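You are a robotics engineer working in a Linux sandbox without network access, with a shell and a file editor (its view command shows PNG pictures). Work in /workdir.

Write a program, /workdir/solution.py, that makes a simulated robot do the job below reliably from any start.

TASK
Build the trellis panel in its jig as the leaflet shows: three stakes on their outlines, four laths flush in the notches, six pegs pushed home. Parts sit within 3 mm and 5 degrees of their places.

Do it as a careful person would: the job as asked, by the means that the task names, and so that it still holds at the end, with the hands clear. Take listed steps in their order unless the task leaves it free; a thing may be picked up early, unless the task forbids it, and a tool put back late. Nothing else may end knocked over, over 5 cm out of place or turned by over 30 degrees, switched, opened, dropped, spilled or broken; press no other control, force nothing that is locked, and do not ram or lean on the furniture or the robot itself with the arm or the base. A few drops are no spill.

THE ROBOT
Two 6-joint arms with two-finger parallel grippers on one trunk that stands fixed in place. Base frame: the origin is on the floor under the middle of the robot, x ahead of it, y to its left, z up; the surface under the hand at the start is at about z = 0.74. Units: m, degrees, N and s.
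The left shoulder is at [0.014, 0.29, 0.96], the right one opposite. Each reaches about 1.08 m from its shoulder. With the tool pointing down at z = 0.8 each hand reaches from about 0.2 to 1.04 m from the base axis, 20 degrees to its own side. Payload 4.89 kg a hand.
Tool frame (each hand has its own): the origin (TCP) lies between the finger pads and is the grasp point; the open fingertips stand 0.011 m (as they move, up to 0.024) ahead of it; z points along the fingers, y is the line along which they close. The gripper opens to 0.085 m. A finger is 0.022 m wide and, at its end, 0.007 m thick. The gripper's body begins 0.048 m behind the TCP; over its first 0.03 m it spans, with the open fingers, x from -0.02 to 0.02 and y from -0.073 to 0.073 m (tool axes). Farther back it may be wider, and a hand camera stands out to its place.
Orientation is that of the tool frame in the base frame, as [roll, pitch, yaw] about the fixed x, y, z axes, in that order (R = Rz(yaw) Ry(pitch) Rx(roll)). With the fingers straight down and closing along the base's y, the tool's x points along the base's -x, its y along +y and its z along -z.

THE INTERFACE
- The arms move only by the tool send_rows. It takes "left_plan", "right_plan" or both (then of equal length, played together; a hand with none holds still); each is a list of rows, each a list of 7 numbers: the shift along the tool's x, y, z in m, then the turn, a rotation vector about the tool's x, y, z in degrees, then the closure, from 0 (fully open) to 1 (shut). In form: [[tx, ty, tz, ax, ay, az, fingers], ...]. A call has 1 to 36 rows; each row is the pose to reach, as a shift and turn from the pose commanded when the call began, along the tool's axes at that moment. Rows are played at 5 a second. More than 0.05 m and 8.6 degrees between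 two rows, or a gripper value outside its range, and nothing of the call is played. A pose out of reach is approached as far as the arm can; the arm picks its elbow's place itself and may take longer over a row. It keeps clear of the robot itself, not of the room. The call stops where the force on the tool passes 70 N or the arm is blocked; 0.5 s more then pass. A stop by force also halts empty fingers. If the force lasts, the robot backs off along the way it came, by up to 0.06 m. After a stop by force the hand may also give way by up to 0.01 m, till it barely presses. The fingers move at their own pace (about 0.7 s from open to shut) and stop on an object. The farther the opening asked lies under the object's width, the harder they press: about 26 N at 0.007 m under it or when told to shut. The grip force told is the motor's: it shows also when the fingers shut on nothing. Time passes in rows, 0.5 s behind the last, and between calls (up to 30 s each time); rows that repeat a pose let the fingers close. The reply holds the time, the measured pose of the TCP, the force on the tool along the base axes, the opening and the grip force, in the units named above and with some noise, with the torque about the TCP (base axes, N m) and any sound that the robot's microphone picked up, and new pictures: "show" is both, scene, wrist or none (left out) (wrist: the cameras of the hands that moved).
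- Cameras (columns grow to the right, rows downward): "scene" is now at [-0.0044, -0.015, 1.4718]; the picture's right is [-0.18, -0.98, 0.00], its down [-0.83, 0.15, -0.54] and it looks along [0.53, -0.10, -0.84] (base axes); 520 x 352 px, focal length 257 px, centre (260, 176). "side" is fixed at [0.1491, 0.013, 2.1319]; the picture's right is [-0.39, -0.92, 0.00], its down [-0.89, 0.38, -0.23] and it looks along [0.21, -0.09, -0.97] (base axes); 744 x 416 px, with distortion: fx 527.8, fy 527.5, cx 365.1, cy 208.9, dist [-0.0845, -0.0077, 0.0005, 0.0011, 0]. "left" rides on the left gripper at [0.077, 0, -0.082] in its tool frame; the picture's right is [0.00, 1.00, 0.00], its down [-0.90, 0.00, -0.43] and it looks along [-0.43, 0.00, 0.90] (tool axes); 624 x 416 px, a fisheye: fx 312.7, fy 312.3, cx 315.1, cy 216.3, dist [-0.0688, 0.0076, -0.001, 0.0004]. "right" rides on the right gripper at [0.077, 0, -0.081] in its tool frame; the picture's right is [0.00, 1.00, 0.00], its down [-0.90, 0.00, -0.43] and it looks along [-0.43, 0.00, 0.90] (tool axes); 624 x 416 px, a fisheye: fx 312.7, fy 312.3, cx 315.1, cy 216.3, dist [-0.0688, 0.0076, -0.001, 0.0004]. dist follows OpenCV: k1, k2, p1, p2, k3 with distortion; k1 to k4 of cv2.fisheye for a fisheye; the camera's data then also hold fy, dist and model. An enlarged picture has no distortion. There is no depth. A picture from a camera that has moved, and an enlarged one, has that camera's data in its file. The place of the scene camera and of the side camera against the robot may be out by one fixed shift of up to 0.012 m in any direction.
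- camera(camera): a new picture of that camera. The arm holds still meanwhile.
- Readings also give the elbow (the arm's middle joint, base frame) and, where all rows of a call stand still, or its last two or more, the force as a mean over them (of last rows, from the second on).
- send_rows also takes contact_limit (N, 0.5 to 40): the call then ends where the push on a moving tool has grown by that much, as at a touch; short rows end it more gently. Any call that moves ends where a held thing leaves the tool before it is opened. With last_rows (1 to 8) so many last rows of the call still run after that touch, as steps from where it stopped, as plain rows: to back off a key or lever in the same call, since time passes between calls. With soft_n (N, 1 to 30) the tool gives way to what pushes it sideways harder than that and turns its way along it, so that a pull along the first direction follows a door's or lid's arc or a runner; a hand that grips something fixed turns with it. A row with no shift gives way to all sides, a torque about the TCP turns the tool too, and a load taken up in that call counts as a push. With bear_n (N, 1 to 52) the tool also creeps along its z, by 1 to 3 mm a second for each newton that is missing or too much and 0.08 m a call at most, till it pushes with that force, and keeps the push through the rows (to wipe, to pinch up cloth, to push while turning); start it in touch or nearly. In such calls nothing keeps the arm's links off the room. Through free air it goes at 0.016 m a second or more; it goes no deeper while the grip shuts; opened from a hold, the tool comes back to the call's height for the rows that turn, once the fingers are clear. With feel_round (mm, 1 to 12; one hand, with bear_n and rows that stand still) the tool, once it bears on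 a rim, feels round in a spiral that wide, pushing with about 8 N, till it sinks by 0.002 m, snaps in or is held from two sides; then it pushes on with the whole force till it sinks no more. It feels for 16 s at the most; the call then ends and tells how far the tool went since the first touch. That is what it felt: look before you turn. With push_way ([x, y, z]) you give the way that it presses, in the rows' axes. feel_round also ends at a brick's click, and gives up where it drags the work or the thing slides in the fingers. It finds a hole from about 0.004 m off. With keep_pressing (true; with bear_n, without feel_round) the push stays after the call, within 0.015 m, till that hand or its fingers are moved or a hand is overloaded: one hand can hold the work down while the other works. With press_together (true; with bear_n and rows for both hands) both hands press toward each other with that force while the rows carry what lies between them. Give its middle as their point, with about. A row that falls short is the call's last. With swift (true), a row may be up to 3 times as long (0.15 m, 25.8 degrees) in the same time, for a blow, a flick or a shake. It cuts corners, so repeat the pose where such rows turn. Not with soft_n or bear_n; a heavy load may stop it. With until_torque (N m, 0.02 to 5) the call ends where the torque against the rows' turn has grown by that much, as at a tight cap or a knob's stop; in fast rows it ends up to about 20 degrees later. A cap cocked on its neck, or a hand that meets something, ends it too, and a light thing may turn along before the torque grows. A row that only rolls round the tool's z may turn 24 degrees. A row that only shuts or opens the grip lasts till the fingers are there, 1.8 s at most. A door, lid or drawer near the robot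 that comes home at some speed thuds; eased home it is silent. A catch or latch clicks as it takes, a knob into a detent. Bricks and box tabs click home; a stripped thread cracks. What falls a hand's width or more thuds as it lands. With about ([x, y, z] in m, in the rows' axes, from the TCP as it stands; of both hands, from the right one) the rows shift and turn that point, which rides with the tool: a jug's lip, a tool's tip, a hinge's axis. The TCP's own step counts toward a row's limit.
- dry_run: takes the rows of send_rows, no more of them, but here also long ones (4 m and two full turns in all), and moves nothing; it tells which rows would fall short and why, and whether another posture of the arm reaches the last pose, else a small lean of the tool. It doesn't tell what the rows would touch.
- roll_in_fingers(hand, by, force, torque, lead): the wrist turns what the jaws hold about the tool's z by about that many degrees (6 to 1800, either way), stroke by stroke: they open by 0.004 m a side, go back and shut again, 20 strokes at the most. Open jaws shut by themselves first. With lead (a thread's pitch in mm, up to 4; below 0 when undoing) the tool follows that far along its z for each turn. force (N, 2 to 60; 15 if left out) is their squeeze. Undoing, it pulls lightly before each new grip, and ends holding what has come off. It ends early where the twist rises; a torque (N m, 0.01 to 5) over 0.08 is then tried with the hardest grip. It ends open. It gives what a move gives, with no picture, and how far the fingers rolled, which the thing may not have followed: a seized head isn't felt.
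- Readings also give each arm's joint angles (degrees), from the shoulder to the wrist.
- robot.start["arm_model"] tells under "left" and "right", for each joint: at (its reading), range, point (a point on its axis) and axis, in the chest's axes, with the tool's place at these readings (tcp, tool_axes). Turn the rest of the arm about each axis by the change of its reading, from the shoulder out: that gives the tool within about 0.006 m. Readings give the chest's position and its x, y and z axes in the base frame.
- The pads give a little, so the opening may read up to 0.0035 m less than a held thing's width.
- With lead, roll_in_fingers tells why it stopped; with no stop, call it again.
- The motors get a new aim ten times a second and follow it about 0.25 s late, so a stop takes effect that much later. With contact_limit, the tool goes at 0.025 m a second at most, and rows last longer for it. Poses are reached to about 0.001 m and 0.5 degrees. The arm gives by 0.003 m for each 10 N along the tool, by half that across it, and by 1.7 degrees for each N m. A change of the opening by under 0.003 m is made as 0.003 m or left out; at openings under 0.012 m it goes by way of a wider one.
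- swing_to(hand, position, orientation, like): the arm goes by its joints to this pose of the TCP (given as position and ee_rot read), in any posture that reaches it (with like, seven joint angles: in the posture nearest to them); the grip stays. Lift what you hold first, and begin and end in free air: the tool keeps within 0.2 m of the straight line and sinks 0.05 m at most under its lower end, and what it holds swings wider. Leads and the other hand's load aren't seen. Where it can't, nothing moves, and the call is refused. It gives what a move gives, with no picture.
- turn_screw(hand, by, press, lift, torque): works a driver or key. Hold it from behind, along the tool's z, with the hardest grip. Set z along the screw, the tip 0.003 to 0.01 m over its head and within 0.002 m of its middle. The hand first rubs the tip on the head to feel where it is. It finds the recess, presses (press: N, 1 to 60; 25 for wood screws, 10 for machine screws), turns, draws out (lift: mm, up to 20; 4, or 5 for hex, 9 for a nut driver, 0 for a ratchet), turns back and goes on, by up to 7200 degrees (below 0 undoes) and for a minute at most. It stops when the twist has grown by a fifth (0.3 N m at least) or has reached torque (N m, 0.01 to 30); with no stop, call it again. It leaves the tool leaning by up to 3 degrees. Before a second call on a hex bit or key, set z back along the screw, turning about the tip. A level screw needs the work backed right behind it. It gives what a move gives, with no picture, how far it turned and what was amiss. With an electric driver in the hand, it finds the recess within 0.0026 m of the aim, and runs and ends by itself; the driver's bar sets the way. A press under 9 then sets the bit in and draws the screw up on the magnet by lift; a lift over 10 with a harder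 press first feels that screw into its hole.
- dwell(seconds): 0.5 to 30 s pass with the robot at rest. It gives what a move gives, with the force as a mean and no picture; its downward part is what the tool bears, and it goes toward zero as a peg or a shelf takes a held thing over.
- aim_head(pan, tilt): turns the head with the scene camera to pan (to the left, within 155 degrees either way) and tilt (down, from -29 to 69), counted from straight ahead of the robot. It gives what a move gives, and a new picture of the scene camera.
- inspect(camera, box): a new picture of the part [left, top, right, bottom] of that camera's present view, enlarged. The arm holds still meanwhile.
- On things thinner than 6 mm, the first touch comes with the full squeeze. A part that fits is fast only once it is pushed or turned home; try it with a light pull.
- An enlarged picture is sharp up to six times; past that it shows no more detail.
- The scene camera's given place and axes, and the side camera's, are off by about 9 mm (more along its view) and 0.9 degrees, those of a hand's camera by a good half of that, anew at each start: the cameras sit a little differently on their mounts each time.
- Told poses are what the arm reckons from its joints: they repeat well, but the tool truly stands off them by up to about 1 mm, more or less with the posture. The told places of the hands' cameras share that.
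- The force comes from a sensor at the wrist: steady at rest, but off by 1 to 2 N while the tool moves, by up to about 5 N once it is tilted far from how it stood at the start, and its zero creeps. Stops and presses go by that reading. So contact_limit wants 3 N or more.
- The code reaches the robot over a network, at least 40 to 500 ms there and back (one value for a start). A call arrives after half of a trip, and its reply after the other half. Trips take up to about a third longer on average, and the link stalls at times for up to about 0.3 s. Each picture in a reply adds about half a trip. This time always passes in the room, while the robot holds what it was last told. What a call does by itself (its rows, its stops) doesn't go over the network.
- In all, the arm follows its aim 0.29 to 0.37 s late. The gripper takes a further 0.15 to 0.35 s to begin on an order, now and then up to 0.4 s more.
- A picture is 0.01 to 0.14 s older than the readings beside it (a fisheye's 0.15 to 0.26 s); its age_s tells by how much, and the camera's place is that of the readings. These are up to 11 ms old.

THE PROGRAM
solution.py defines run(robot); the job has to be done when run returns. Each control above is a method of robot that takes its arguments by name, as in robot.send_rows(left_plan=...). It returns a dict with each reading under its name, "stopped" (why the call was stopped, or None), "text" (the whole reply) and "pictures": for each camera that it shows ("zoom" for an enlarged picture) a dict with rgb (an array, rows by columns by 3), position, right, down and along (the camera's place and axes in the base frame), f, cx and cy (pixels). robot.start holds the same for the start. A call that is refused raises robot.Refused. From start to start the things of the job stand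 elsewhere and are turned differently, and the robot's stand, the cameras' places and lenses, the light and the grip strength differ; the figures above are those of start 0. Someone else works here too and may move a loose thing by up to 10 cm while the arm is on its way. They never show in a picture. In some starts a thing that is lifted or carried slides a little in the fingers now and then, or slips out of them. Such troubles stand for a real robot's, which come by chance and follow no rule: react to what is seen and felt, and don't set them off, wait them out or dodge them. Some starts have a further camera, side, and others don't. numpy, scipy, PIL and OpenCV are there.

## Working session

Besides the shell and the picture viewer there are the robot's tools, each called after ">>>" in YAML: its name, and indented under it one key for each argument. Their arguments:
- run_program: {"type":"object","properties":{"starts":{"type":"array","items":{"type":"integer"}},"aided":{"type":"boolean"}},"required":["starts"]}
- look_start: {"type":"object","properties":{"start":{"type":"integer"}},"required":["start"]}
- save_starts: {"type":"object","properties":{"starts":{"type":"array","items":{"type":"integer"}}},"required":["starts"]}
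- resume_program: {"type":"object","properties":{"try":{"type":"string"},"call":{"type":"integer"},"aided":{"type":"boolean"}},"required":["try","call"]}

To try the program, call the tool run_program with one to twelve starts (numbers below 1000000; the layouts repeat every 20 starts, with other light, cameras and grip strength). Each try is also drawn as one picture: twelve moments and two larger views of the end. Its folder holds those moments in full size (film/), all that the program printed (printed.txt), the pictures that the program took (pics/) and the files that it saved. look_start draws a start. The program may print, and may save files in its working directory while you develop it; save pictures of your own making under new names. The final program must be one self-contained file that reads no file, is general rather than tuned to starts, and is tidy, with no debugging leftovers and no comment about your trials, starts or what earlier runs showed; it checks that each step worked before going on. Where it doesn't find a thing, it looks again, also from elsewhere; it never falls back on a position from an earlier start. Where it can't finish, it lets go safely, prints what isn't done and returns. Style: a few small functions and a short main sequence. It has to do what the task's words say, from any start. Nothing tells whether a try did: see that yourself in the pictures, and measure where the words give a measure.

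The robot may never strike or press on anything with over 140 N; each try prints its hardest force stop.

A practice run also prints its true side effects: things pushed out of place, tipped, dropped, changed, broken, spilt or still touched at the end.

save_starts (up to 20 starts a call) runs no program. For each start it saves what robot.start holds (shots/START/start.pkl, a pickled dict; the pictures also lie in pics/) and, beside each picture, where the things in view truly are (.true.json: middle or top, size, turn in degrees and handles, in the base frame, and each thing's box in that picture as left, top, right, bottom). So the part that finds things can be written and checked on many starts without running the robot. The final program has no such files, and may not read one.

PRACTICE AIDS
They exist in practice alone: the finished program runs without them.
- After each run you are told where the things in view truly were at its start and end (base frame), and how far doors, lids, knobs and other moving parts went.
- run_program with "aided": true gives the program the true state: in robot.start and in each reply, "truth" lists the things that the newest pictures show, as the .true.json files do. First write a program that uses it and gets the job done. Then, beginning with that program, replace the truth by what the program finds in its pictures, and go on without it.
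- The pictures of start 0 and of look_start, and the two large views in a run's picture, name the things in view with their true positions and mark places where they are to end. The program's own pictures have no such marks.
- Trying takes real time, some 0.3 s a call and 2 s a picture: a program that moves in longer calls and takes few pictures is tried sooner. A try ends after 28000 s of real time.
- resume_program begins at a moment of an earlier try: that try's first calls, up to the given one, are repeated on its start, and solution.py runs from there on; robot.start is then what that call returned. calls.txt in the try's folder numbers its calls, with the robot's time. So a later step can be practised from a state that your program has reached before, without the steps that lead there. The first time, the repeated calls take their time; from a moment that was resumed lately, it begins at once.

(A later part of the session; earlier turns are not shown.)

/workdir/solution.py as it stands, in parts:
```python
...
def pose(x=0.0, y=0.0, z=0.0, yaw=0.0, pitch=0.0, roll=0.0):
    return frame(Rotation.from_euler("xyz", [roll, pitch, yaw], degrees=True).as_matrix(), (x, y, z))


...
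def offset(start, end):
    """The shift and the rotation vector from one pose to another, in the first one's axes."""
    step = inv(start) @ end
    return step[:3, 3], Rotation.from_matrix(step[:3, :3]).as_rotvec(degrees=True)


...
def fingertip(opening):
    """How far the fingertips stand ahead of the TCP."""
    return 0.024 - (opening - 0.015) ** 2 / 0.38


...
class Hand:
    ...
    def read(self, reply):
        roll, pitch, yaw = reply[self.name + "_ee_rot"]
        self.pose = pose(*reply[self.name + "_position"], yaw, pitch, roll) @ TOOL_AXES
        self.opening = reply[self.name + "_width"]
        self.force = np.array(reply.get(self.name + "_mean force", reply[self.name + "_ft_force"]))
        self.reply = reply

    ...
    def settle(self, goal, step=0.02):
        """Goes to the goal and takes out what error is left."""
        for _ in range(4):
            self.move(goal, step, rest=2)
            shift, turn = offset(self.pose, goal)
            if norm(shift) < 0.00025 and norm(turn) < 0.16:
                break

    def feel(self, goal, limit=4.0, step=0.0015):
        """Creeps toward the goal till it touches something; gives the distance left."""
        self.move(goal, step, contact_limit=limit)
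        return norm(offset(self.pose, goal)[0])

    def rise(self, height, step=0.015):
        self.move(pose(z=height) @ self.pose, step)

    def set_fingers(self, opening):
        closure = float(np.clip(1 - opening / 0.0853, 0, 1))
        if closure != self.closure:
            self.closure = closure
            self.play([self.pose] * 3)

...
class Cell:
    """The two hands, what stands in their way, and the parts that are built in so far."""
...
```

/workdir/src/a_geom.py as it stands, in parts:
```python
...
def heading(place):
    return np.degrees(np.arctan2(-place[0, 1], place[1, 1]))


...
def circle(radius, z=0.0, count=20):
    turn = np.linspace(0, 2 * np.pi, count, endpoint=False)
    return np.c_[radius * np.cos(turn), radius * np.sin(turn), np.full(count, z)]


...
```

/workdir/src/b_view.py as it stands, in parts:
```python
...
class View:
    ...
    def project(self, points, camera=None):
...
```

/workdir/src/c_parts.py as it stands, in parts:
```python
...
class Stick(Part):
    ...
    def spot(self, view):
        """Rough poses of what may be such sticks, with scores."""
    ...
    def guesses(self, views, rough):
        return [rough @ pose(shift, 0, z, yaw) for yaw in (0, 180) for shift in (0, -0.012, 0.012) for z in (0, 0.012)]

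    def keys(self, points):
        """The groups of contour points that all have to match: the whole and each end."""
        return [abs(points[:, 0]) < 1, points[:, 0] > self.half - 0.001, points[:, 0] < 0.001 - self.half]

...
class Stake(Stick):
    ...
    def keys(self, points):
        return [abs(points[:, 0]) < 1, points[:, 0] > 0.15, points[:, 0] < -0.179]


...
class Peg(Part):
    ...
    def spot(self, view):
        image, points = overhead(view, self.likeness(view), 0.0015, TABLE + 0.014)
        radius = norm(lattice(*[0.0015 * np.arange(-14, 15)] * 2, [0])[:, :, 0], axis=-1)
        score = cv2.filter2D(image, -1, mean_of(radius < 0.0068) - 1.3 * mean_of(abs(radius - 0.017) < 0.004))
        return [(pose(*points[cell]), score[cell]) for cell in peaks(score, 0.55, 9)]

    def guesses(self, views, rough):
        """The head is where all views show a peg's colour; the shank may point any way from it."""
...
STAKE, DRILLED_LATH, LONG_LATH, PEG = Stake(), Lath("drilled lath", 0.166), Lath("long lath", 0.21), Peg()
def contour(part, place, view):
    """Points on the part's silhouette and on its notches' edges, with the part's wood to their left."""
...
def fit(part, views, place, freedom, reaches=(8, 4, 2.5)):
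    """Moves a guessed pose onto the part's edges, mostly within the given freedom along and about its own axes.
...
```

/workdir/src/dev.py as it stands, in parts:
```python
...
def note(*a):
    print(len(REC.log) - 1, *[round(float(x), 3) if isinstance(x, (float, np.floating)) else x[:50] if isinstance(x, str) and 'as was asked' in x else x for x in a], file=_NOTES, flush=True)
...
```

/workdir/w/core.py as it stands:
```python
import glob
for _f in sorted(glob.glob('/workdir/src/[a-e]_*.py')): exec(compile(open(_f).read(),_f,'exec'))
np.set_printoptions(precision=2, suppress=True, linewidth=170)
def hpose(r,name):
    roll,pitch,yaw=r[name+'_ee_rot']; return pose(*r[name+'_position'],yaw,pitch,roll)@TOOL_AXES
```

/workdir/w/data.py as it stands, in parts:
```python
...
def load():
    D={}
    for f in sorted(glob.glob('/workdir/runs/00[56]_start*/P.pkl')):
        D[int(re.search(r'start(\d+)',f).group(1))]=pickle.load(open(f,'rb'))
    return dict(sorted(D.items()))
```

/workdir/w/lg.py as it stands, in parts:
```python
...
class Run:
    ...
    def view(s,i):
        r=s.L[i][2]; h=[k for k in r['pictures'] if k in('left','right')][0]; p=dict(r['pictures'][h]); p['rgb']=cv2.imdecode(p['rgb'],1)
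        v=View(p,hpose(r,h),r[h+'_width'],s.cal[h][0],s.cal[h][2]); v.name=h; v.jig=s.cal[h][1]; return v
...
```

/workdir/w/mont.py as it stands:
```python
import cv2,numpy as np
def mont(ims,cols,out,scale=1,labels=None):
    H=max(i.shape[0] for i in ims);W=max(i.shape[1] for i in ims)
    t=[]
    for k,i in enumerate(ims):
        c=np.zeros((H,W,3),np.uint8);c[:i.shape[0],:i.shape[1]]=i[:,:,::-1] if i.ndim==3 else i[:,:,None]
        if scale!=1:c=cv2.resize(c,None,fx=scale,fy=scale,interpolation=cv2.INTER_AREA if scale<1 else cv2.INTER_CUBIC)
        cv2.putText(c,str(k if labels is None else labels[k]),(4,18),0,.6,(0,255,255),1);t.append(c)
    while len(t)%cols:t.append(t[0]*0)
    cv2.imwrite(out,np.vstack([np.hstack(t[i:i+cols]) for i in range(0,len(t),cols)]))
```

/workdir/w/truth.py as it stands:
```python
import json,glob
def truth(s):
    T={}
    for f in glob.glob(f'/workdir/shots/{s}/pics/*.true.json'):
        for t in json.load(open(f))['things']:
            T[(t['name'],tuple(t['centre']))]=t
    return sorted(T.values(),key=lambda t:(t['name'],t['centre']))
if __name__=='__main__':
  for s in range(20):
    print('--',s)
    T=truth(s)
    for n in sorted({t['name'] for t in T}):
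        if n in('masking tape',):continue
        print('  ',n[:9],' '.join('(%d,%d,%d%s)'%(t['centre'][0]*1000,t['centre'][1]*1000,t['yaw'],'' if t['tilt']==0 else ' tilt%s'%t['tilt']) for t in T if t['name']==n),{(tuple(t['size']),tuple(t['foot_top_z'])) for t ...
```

View /tmp/a.png

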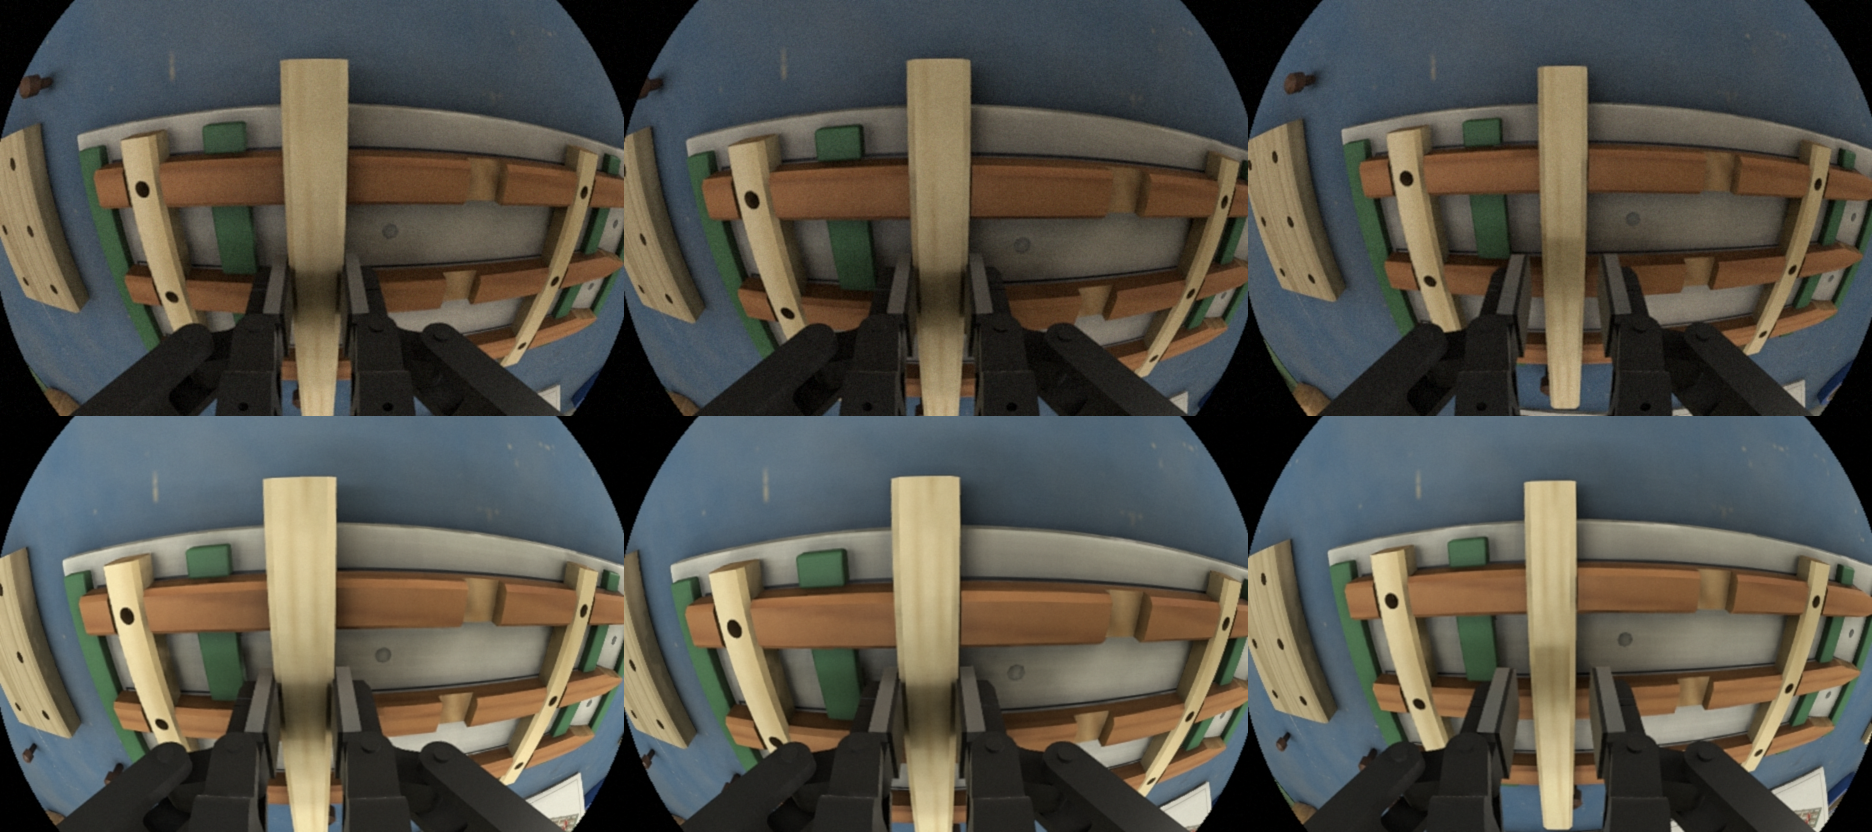

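```bash
cd /workdir; cat > mkres.py <<'E'
"""mkres.py RUN CALL SCRIPT : solution.py that restores the calibration of RUN and runs SCRIPT's exp(cell)"""
import sys,pickle,glob,numpy as np
run,call,script=sys.argv[1],int(sys.argv[2]),sys.argv[3]
d='/workdir/runs/'+run
L=pickle.load(open(d+'/log.pkl','rb')); cal=pickle.load(open(d+'/cal.pkl','rb'))
s0=L[0][2]
clos={h:([0.0]+[k[h+'_plan'][-1][6] for n,k,r in L[:call+1] if k.get(h+'_plan')])[-1] for h in('left','right')}
tl=lambda a: None if a is None else np.asarray(a).tolist()
base={'arm_model':s0['arm_model'],'chest position':s0['chest position']}
pics={h:{k:(tl(v) if not isinstance(v,str) else v) for k,v in s0['pictures'][h].items() if k in('right','down','along','position')} for h in('left','right')}
src=''.join(open(f).read() for f in sorted(glob.glob('/workdir/src/[a-g]_*.py')))+open('/workdir/src/dev.py').read()
src+=f'''
def _run(robot):
    robot.start = dict(robot.start) | {base!r} | {{'pictures': {pics!r}}}
    cell = Cell(robot)
    cal = {({h:[tl(x) for x in cal[h]] for h in('left','right')})!r}
    for hand in cell.hands:
        hand.mount, hand.jig, hand.mat_colour = map(np.array, cal[hand.name]); hand.closure = {clos!r}[hand.name]
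    cell.leaflet = np.array({tl(cal['leaflet'])!r})
    exp(cell)
'''+open(script).read()
open('/workdir/solution.py','w').write(src)
E
mkdir -p x; cat > x/e1.py <<'E'
def exp(cell):
    hand = cell.hands[0]
    note(hand.pose[:3,3])
    hand.set_fingers(0)
    for limit in (5, 15, 30):
      for v in (-0.06, 0, 0.06):
        top = hand.jig @ pose(-0.075, v, 0.016 + fingertip(0), -90)
        hand.settle(pose(z=0.015) @ top)
        hand.feel(pose(z=-0.004 - limit * 0.0003) @ top, limit, 0.0015)
        note(limit, v, offset(top, hand.pose)[0] * 1000, hand.force, hand.reply['stopped'])
        hand.rise(0.015)
E
python mkres.py 009_start1 283 x/e1.py; sed -n '280,286p' runs/009_start1/calls.txt
```

```text
280 533.4 s send_rows
281 535.8 s send_rows
282 537.5 s send_rows
283 538.6 s send_rows
284 539.6 s send_rows
285 543.5 s send_rows
286 545.8 s send_rows
```

>>> resume_program:
  try: "009_start1"
  call: 283

```text
start 1: the program ran to its end; ended at 633 s after 55 calls; force stops 0; side effects: none; picture: runs/010_start1/film.png
truly, at the start (base frame, m): notched stake middle [0.476, -0.024, 0.748], turned -90.0 degrees; notched stake middle [0.519, 0.055, 0.748], turned -91.0 degrees; notched stake middle [0.57, -0.002, 0.748], turned -89.0 degrees; drilled lath middle [0.646, 0.261, 0.748], turned 0.0 degrees; long lath middle [0.663, 0.207, 0.748], turned -1.0 degrees; long lath middle [0.632, 0.322, 0.748], turned 5.0 degrees; drilled lath middle [0.638, 0.445, 0.748], turned -83.0 degrees; wooden peg middle [0.524, -0.345, 0.754], turned 81.0 degrees; wooden peg middle [0.454, -0.258, 0.754], turned 140.0 degrees; wooden peg middle [0.517, -0.196, 0.754], turned 116.0 degrees; wooden peg middle [0.571, -0.28, 0.754], turned 89.0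 degrees; wooden peg middle [0.804, -0.127, 0.754], turned 89.0 degrees; wooden peg middle [0.874, -0.259, 0.754], turned 88.0 degrees; peg holder middle [0.665, -0.34, 0.751], turned -90.0 degrees
truly, at the end (base frame, m): notched stake middle [0.758, -0.04, 0.76], turned -90.0 degrees; notched stake middle [0.638, -0.04, 0.76], turned -90.0 degrees; notched stake middle [0.698, -0.04, 0.76], turned -90.0 degrees; drilled lath middle [0.699, -0.19, 0.76], turned 0.0 degrees; long lath middle [0.698, -0.115, 0.76], turned 0.0 degrees; long lath middle [0.632, 0.322, 0.748], turned 5.0 degrees; drilled lath middle [0.698, 0.035, 0.76], turned 0.0 degrees; wooden peg middle [0.524, -0.345, 0.754], turned 81.0 degrees; wooden peg middle [0.454, -0.258, 0.754], turned 140.0 degrees; wooden peg middle [0.517, -0.196, 0.754], turned 116.0 degrees; wooden peg middle [0.571, -0.28, 0.754], turned 89.0 degrees; wooden peg middle [0.873, -0.157, 0.747], turned -1.0 degrees; wooden peg middle [0.874, -0.259, 0.754], turned 88.0 degrees; peg holder middle [0.665, -0.34, 0.751], turned -90.0 degrees; leaflet middle [0.998, 0.005, 0.873], turned -97.0 degrees
```

```bash
cd /workdir; cut -c1-150 runs/010_start1/notes.txt
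```

```text
0 [ 0.67 -0.12  0.81]
6 5 -0.06 [ 0.78 -0.37 12.69] [ 0.8 -0.3  0.9] stopped in row 6 (left hand): the force on the too
12 5 0 [ 0.18 -0.52  7.89] [0.3 0.1 0.7] stopped in row 8 (left hand): the force on the too
18 5 0.06 [ 0.58 -0.08  2.79] [0.8 0.3 1.1] stopped in row 12 (left hand): the force on the to
24 15 -0.06 [-0.32 -0.47 12.19] [0.3 0.6 1.1] stopped in row 9 (left hand): the force on the too
30 15 0 [-0.12 -0.22  7.29] [-0.2  1.3  1.4] stopped in row 12 (left hand): the force on the to
36 15 0.06 [-0.42 -0.08  2.39] [0.7 0.1 1.5] stopped in row 15 (left hand): the force on the to
42 30 -0.06 [ 0.38  0.23 -0.51] [-4.8  4.  22. ] None
48 30 0 [ 0.38 -0.22 -0.41] [-4.   1.2 22.6] None
54 30 0.06 [-0.52  0.22 -0.51] [-5.2  5.2 25.8] None
55 end 633.2
```

```bash
cd /workdir/w; cat > lay.py <<'E'
from truth import truth
import numpy as np,cv2
from mont import mont
ims=[]
for s in range(20):
    T=truth(s); im=np.full((330,460,3),235,np.uint8); k=380
    px=lambda x,y:(int((230-y*k)*16),int(((1.05-x)*k)*16))
    for t in T:
        n=t['name']; c=t['centre']; sz=t['size']; a=np.radians(t['yaw'])
        col={'notched stake':(160,80,30),'drilled lath':(200,170,40),'long lath':(150,150,90),'wooden peg':(255,0,0),'peg holder':(90,60,160)}.get(n,(120,120,120))
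        if n=='wooden peg': cv2.circle(im,px(*c[:2]),int(.007*k*16),col if t['tilt']==0 else (255,0,255),-1,16,4); continue
        R=np.array([[np.cos(a),-np.sin(a)],[np.sin(a),np.cos(a)]])
        P=[np.array(c[:2])+R@np.array([i*sz[0]/2,j*sz[1]/2]) for i,j in((1,1),(1,-1),(-1,-1),(-1,1))]
        cv2.polylines(im,[np.int32([px(*p) for p in P])],True,col,1,16,4)
        if s==0: print(n,c,sz,t['yaw'],t['foot_top_z'])
    cv2.rectangle(im,(0,0),(459,329),(0,0,0),1)
    ims.append(im)
mont(ims,4,'/tmp/a.png')
E
python lay.py
```

```text
drilled lath [0.396, 0.178, 0.748] [0.166, 0.02, 0.016] -30.0 [0.74, 0.756]
drilled lath [0.655, 0.068, 0.748] [0.166, 0.02, 0.016] 115.0 [0.74, 0.756]
leaflet [0.858, -0.119, 0.873] [0.42, 0.193, 0.265] -88.0 [0.74, 1.005]
long lath [0.409, 0.095, 0.748] [0.21, 0.02, 0.016] 0.0 [0.74, 0.756]
long lath [0.62, 0.218, 0.748] [0.21, 0.02, 0.016] -163.0 [0.74, 0.756]
masking tape [0.87, 0.31, 0.752] [0.112, 0.112, 0.025] -90.0 [0.74, 0.765]
notched stake [0.318, -0.296, 0.748] [0.36, 0.02, 0.016] -93.0 [0.74, 0.756]
notched stake [0.377, -0.177, 0.748] [0.36, 0.02, 0.016] -88.0 [0.74, 0.756]
notched stake [0.42, -0.13, 0.748] [0.36, 0.02, 0.016] -90.0 [0.74, 0.756]
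peg holder [0.515, -0.44, 0.751] [0.09, 0.14, 0.022] -90.0 [0.74, 0.762]
```

View /tmp/a.png

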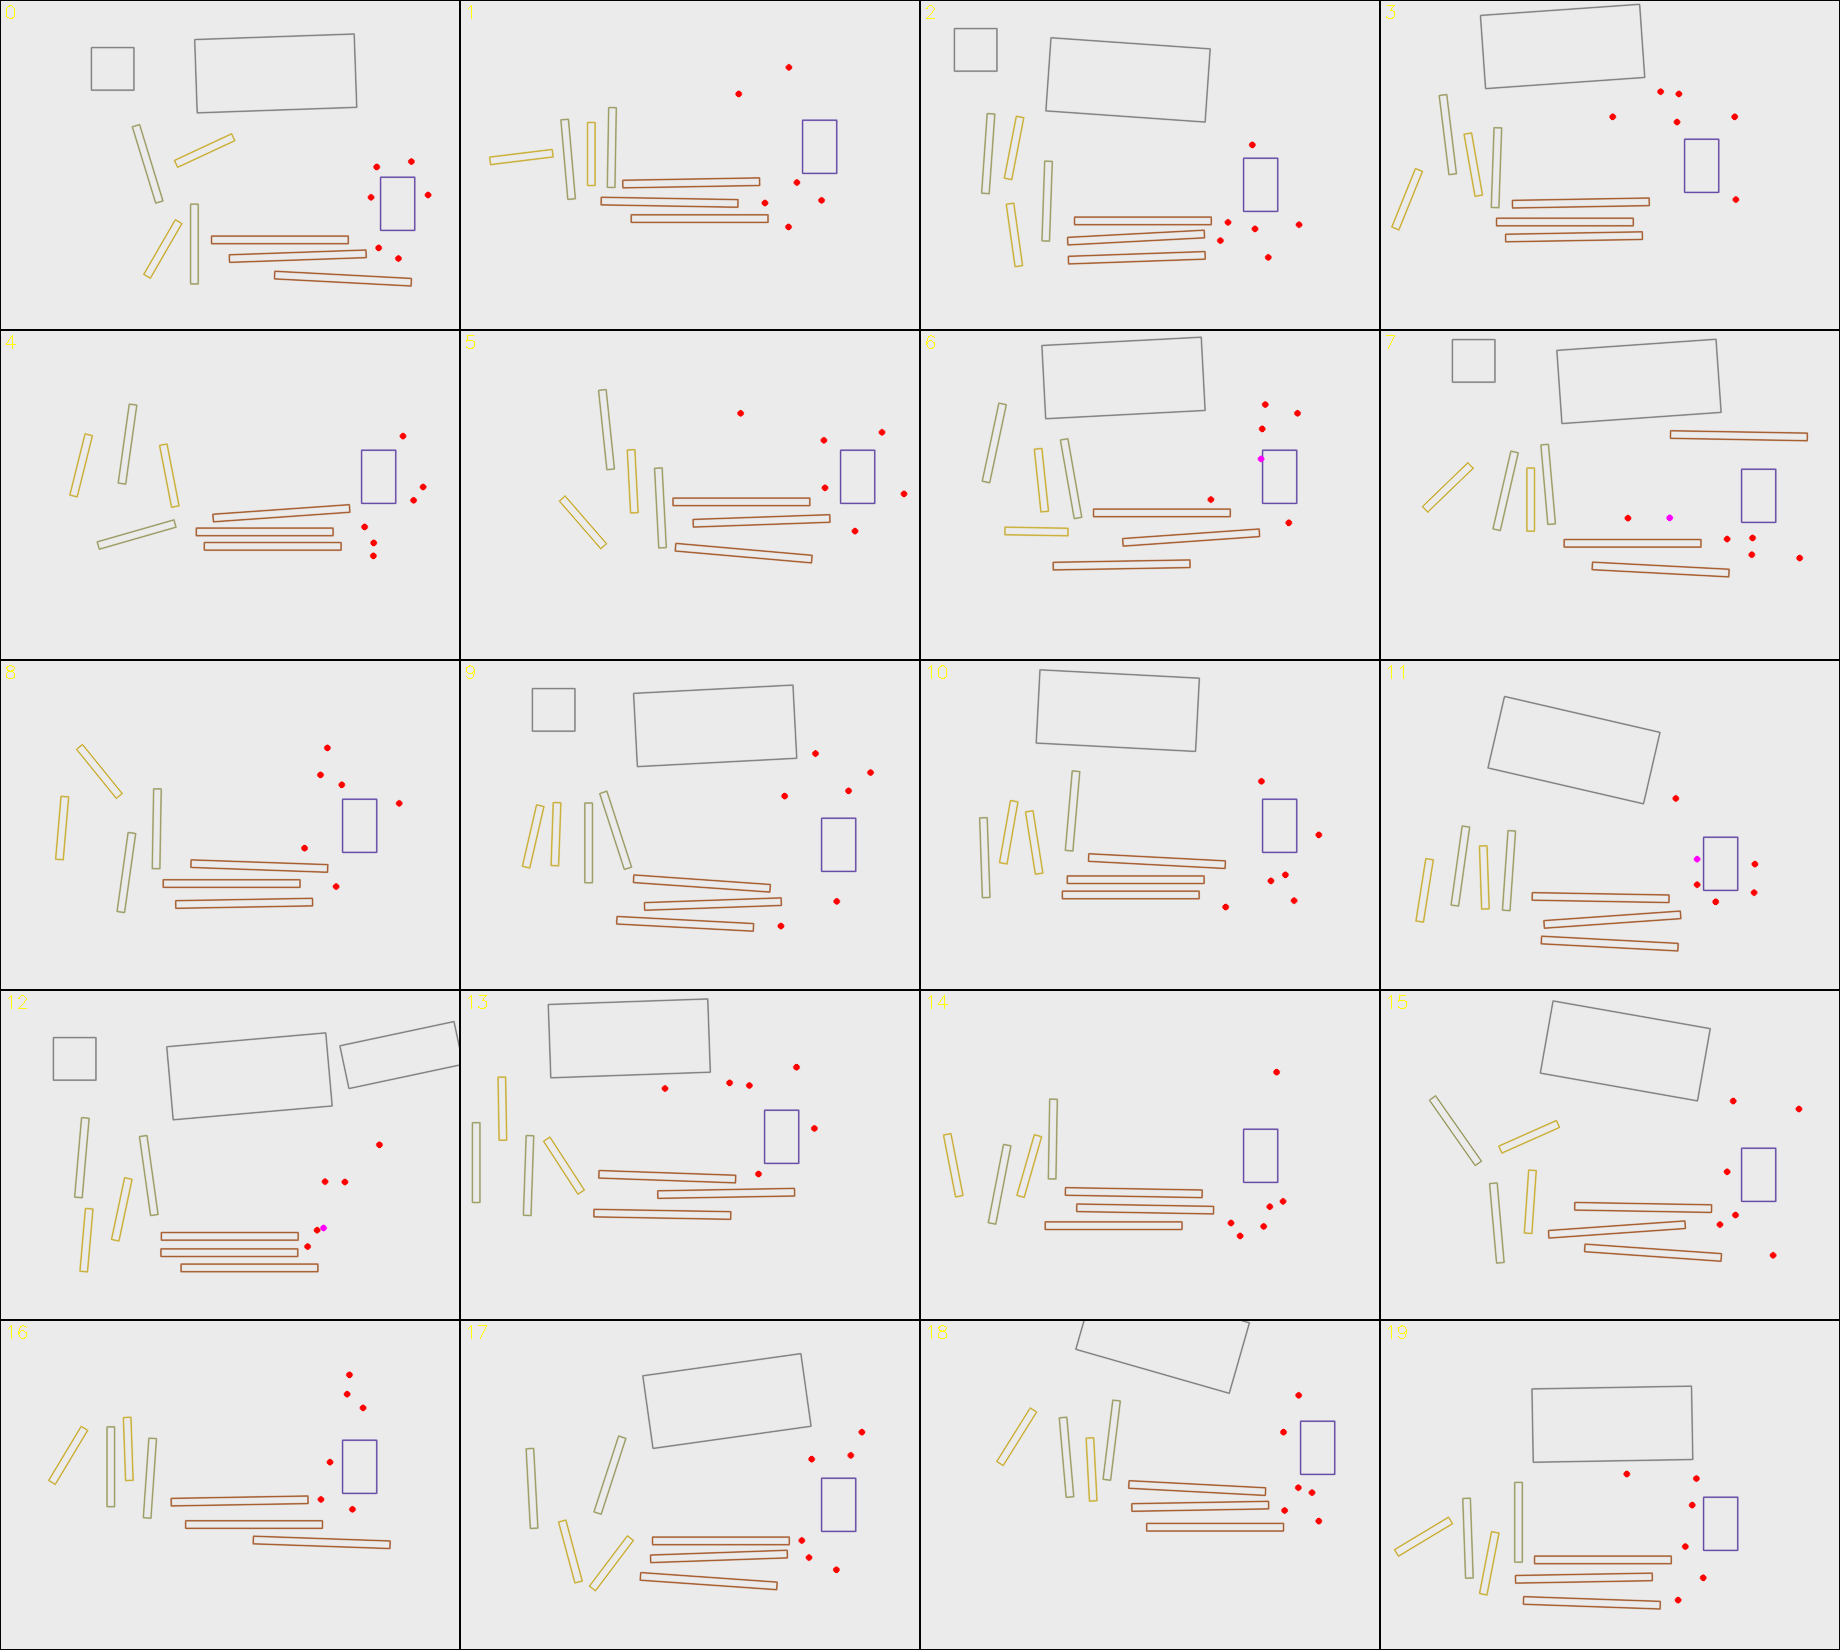

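```bash
cd /workdir/w; cat > t1.py <<'E'
from lg import *
R=Run('010_start1');h='left'
for i in range(35,50):
    n,k,r=R.L[i]; p=k.get(h+'_plan',[]); print(i,r['clock'],len(p),np.round(p[-1][:3],4),r[h+'_position'],r[h+'_ft_force'],(r['stopped'] or '')[:20])
print(R.L[42][2]['text'][-400:]); print(R.L[36][2]['stopped'])
E
python t1.py; sed -n 1,40p ../runs/009_start0/notes.txt | grep -e exam -e plan -e '!!' -e FAIL | cut -c1-140
```

```text
35 593.7 3 [-0. -0. -0.] [0.6377, -0.1149, 0.8073] [0.7, -0.2, -0.6] 
36 597.3 16 [ 0.   -0.    0.02] [0.6373, -0.1152, 0.7943] [0.7, 0.1, 1.5] stopped in row 15 (l
37 598.4 2 [-0.   -0.   -0.01] [0.6371, -0.1149, 0.8089] [0.9, 0.6, -0.5] 
38 600.9 9 [-0.12  0.    0.  ] [0.7577, -0.1151, 0.8072] [0.5, 0.7, 0.0] 
39 602.2 3 [-0. -0.  0.] [0.7581, -0.1152, 0.8069] [0.2, 0.2, -0.4] 
40 603.5 3 [ 0. -0. -0.] [0.7581, -0.1151, 0.8068] [0.3, 0.0, -0.4] 
41 604.8 3 [ 0. -0. -0.] [0.7572, -0.1152, 0.8066] [0.8, 0.2, -0.1] 
42 609.3 19 [-0.    0.    0.03] [0.7581, -0.115, 0.7914] [-4.8, 4.0, 22.0] 
43 610.4 2 [-0.   -0.   -0.01] [0.7581, -0.1149, 0.7946] [0.7, 0.1, -0.1] 
44 612.4 6 [ 0.06 -0.   -0.01] [0.6979, -0.1156, 0.8068] [0.4, 0.3, -0.2] 
45 613.6 3 [ 0.  0. -0.] [0.697, -0.1157, 0.8068] [0.9, 0.7, 0.0] 
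46 615.0 3 [-0.  0. -0.] [0.698, -0.1145, 0.8068] [1.0, 0.7, 0.3] 
47 616.3 3 [ 0. -0. -0.] [0.698, -0.1156, 0.8067] [0.9, 0.1, -0.1] 
48 620.8 19 [0.   0.   0.03] [0.6981, -0.1154, 0.7915] [-4.0, 1.2, 22.6] 
49 621.9 2 [-0.   -0.   -0.01] [0.6978, -0.1152, 0.7933] [0.9, -0.3, 0.0] 
.3, 0.0]
right_wrist_torque: [0.04, 0.09, 0.0]
right_width: 0.0844
right_grasp_force: 0.1
right_joint angles: [-48.0, -13.3, 0.0, 111.1, 97.9, 89.8, -48.1]
right_elbow: [-0.0, -0.342, 1.3741]
left joints allow a turn about the tool's z of: [200.0, -140.0]
chest position: [-0.0007, 0.0, 0.9601]
chest axes: [[1.0, 0.0, 0.0007], [0.0, 1.0, -0.0002], [-0.0007, 0.0002, 1.0]]
head pan, tilt: [5.4, 49.7]
stopped in row 15 (left hand): the force on the tool changed by as much as was asked; the commanded pose now lies on the row's line, as far along as the tool got
55 examined stake [ 420.42 -128.47  747.86] 90.164 [ 0. -0.  1.] 0.642
55 plan 0.719 right -89.836 0.032 [37.5 -0.  19. ]
94 examined stake [ 320.93 -293.18  738.79] 88.274 [ 0.06 -0.    1.  ] 0.133
100 examined stake [ 377.64 -176.43  748.15] 91.903 [ 0. -0.  1.] 0.679
100 plan 0.712 right -88.097 0.032 [37.5  0.  19. ]
139 examined stake [ 320.17 -293.79  741.83] 88.176 [ 0.05 -0.    1.  ] 0.267
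145 examined stake [ 607.58 -138.7   760.6 ] 90.146 [0. 0. 1.] 0.826
145 plan 0.719 right -89.854 0.032 [37.5  0.  19. ]
185 examined drilled lath [395.49 177.86 747.62] -29.853 [-0.  0.  1.] 0.78
185 plan 0.799 left -29.853 0.032 [-30.   0.  19.]
```

```bash
cd /workdir/w; cat > t1.py <<'E'
from lg import *
R=Run('009_start0'); P=R.pics(86,94); print(P)
T=pose(0.318,-0.296,0.748,87)
ims=[]
for i in P[-3:]:
    v=R.view(i); im=v.picture['rgb'].copy()
    p,a=contour(STAKE,T,v)
    for q in v.project(p)[::3]: cv2.circle(im,tuple(np.int32(q)),0,(0,255,0),-1)
    ims.append(im)
mont(ims,3,'/tmp/a.png')
E
python t1.py
```

```text
[88, 90, 92, 94]
```

View /tmp/a.png

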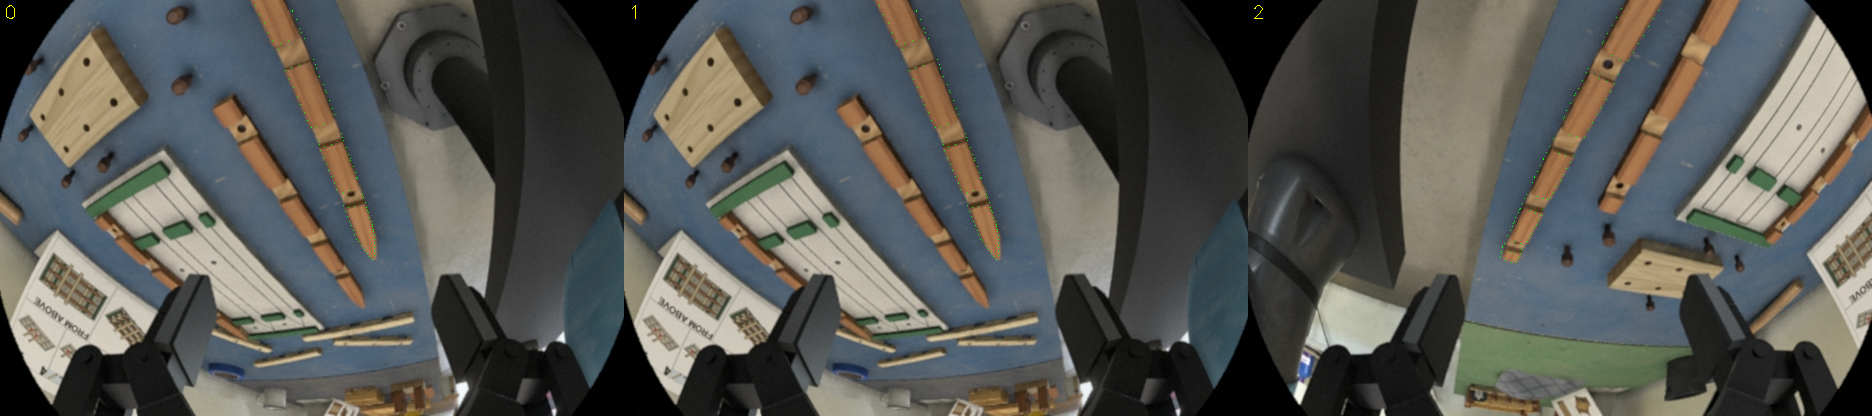

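```bash
cd /workdir/w; cat > t1.py <<'E'
from lg import *
R=Run('009_start0')
V=[R.view(i) for i in (90,92,94)]
T=pose(0.318,-0.296,0.748,87)
for r,s in STAKE.spot(R.view(88)):
    print(r[:3,3],heading(r),s)
    if r[0,3]<0.34: rough=r
for g in STAKE.guesses(V,rough)+[T]:
    p,pts,h=fit(STAKE,V,g,STAKE.freedom,(8,4))
    print(g[:3,3]*1000,round(heading(g)),'->',p[:3,3]*1000,round(heading(p),1),p[2,0].round(3),[round(h[k].mean(),2) for k in STAKE.keys(pts) if k.any()])
print(R.view(88).camera[:3,3])
E
python t1.py
```

```text
[ 0.32 -0.3   0.75] 87.5 0.9475479
[ 0.38 -0.18  0.75] 92.5 0.9169766
[ 0.61 -0.15  0.75] 89.99999999999999 0.85333264
[ 0.61 -0.15  0.75] 89.99999999999999 0.85333264
[ 0.61 -0.15  0.75] 89.99999999999999 0.85333264
[ 0.61 -0.14  0.75] 89.99999999999999 0.85333264
[ 0.61 -0.14  0.75] 89.99999999999999 0.85333264
[ 0.61 -0.14  0.75] 89.99999999999999 0.85333264
[ 0.61 -0.13  0.75] 89.99999999999999 0.85333264
[ 0.61 -0.13  0.75] 89.99999999999999 0.85333264
[ 0.61 -0.13  0.75] 89.99999999999999 0.85333264
[ 0.61 -0.12  0.75] 89.99999999999999 0.85333264
[ 0.61 -0.12  0.75] 89.99999999999999 0.85333264
[ 0.61 -0.12  0.75] 89.99999999999999 0.85333264
[ 0.61 -0.12  0.75] 89.99999999999999 0.85333264
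[ 0.61 -0.11  0.75] 89.99999999999999 0.85333264
[ 0.61 -0.11  0.75] 89.99999999999999 0.85333264
[ 0.61 -0.11  0.75] 89.99999999999999 0.85333264
[ 318.51 -295.25  748.  ] 88 -> [ 320.19 -294.31  742.47] 87.9 0.032 [np.float64(0.79), np.float64(1.0), np.float64(0.13)]
[ 318.51 -295.25  760.  ] 88 -> [ 319.16 -295.33  747.3 ] 87.7 0.014 [np.float64(0.78), np.float64(0.96), np.float64(0.47)]
[ 317.99 -307.24  748.  ] 88 -> [ 319.1  -304.83  746.4 ] 87.9 0.044 [np.float64(0.68), np.float64(0.5), np.float64(0.67)]
[ 317.99 -307.24  760.  ] 88 -> [ 319.62 -298.21  744.87] 87.7 0.023 [np.float64(0.74), np.float64(0.5), np.float64(0.07)]
[ 319.03 -283.26  748.  ] 88 -> [ 320.9  -285.46  740.64] 87.8 0.019 [np.float64(0.75), np.float64(0.96), np.float64(0.0)]
[ 319.03 -283.26  760.  ] 88 -> [ 320.4  -276.36  745.98] 87.1 -0.051 [np.float64(0.69), np.float64(0.96), np.float64(0.06)]
[ 318.51 -295.25  748.  ] -93 -> [ 320.7  -295.18  739.74] -92.6 0.008 [np.float64(0.74), np.float64(0.08), np.float64(0.12)]
[ 318.51 -295.25  760.  ] -93 -> [ 319.92 -296.82  743.33] -92.7 0.024 [np.float64(0.71), np.float64(0.23), np.float64(0.0)]
[ 317.99 -307.24  748.  ] -93 -> [ 320.37 -303.18  739.57] -92.5 0.005 [np.float64(0.64), np.float64(0.04), np.float64(0.28)]
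[ 317.99 -307.24  760.  ] -93 -> [ 320.15 -297.32  742.35] -92.6 0.013 [np.float64(0.7), np.float64(0.08), np.float64(0.03)]
[ 319.03 -283.26  748.  ] -93 -> [ 320.89 -286.03  740.84] -92.6 0.01 [np.float64(0.66), np.float64(0.12), np.float64(0.27)]
[ 319.03 -283.26  760.  ] -93 -> [ 320.89 -273.49  744.32] -92.4 -0.012 [np.float64(0.61), np.float64(0.0), np.float64(0.2)]
[ 318. -296.  748.] 87 -> [ 320.03 -294.57  743.27] 87.9 0.03 [np.float64(0.79), np.float64(1.0), np.float64(0.0)]
[ 0.38 -0.14  1.11]
```

```bash
cd /workdir/w; cat > t1.py <<'E'
from lg import *
R=Run('009_start0')
T=pose(0.3185,-0.296,0.748,87.3)
for i in (88,90,92,94,135,137,139):
    v=R.view(i)
    p,pts,h=fit(STAKE,[v],T,(0.01,0.01,1e-5,.01,.01,3),(8,4,2))
    r=R.L[i][2];q=R.L[i-1][2]
    print(i,p[:3,3]*1000,round(heading(p),2),round(h.mean(),2),q['right_position'],q['right_ee_rot'],r['right_position'],r['right_ee_rot'],r['right_joint angles'],r['clock']-R.L[i-2][2]['clock'])
for i in (89,91,93): print(R.L[i][2]['text'][-300:].split('\n')[-2:],len(R.L[i][1]['right_plan']))
E
python t1.py
```

```text
88 [ 316.34 -294.86  748.  ] 87.8 0.83 [0.4385, -0.1394, 1.0251] [-179.8, -10.2, 180.0] [0.4385, -0.1394, 1.025] [-179.8, -10.2, 180.0] [18.4, 1.7, 0.0, 103.8, 95.8, 87.0, 18.1] 3.1999999999999886
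90 [ 318.93 -295.75  748.  ] 87.43 0.79 [0.3075, -0.3314, 0.9283] [-179.6, 21.3, -112.7] [0.3075, -0.3314, 0.9283] [-179.6, 21.2, -112.7] [-36.8, -48.6, 0.0, 150.1, 96.6, 69.4, -104.9] 5.400000000000006
92 [ 319.  -295.7  748. ] 87.38 0.77 [0.3075, -0.3314, 0.9283] [-179.6, 21.2, -112.7] [0.3075, -0.3314, 0.9283] [-179.6, 21.2, -112.7] [-36.8, -48.6, 0.0, 150.1, 96.6, 69.4, -104.9] 2.4000000000000057
94 [ 317.91 -295.15  748.  ] 87.5 0.58 [0.3031, -0.2509, 0.9259] [-179.8, 21.9, 109.7] [0.3031, -0.251, 0.9259] [-179.7, 21.8, 109.8] [26.1, -17.5, 0.0, 139.8, 119.6, 111.7, 96.9] 6.099999999999994
135 [ 318.92 -295.77  748.  ] 87.48 0.8 [0.3083, -0.3323, 0.9297] [-180.0, 20.8, -112.9] [0.3082, -0.3323, 0.9297] [180.0, 20.7, -112.9] [-36.3, -47.9, 0.0, 149.7, 96.8, 69.9, -104.2] 5.400000000000034
137 [ 318.93 -295.98  748.  ] 87.46 0.79 [0.3082, -0.3324, 0.9297] [180.0, 20.7, -113.0] [0.3082, -0.3324, 0.9297] [180.0, 20.7, -112.9] [-36.3, -47.9, 0.0, 149.7, 96.8, 69.8, -104.2] 2.2999999999999545
139 [ 319.43 -294.96  748.  ] 87.19 0.62 [0.3037, -0.2534, 0.9259] [179.7, 21.9, 109.7] [0.3038, -0.2535, 0.926] [179.7, 21.8, 109.8] [25.6, -18.0, 0.0, 140.4, 120.3, 111.7, 96.2] 6.100000000000023
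['chest axes: [[1.0, 0.0, 0.0], [0.0, 1.0, 0.0], [0.0, 0.0, 1.0]]', 'head pan, tilt: [-10.4, 57.3]'] 15
['chest axes: [[1.0, 0.0, 0.0], [0.0, 1.0, 0.0], [0.0, 0.0, 1.0]]', 'head pan, tilt: [-10.4, 57.3]'] 10
['chest axes: [[1.0, 0.0, 0.0], [0.0, 1.0, 0.0], [0.0, 0.0, 1.0]]', 'head pan, tilt: [-10.4, 57.3]'] 20
```

```bash
cd /workdir/w; cat > t1.py <<'E'
import pickle,glob,re,collections
C=collections.Counter()
for f in sorted(glob.glob('/workdir/runs/00[5-9]*/log.pkl')):
    for n,k,r in pickle.load(open(f,'rb')):
        t=r['text'].split('head pan, tilt')[-1].split('\n')[1:]
        for l in t: C[(re.sub(r'[-\d.]+','#',l)[:260].replace('left hand','H').replace('right hand','H'), bool(r['stopped']))]+=1
for k,v in C.most_common(20): print(v,k)
E
python t1.py; grep -h calibrated ../runs/009*/notes.txt
```

```text
195 ('hardest press of base, trunk or arm so far: # N', False)
195 ('stops so far: #', False)
102 ("stopped in row # (H): the force on the tool changed by as much as was asked; the commanded pose now lies on the row's line, as far along as the tool got", True)
12 ('hardest press of base, trunk or arm so far: # N', True)
12 ('stops so far: #', True)
7 ('stopped in row # (H): the arm was blocked (forearm on something outside); the commanded pose is now the measured one', True)
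3 ('stopped in row # (H): the held thing left the tool; the commanded pose is now the measured one', True)
25 calibrated left [ 547.41 -139.58  751.08] 90.017 0.737 [ 0.76 -0.15  0.74] 2.0
47 calibrated right [ 548.14 -138.96  752.83] 90.131 0.749 [ 0.77 -0.12  0.74] 2.0
25 calibrated left [697.79 -40.18 752.51] 89.949 0.749 [0.9  0.03 0.74] -8.0
47 calibrated right [697.96 -40.97 753.03] 89.916 0.755 [0.9  0.01 0.74] -6.0
25 calibrated left [597.83   9.77 751.99] 89.952 0.751 [0.74 0.06 0.74] -4.0
47 calibrated right [597.68   9.87 752.2 ] 90.01 0.74 [0.74 0.08 0.74] -4.0
25 calibrated left [647.68  60.27 752.45] 89.963 0.737 [0.83 0.13 0.74] 4.0
47 calibrated right [647.61  59.71 752.58] 90.046 0.741 [0.83 0.11 0.74] 4.0
25 calibrated left [697.73 -90.06 752.55] 89.967 0.739 [ 0.88 -0.03  0.74] 4.0
47 calibrated right [697.66 -89.9  752.  ] 89.934 0.762 [ 0.88 -0.03  0.74] 4.0
25 calibrated left [647.67 -39.94 752.81] 90.151 0.752 [0.82 0.03 0.74] -8.0
47 calibrated right [647.8  -40.32 752.49] 90.048 0.734 [0.81 0.02 0.74] -8.0
```

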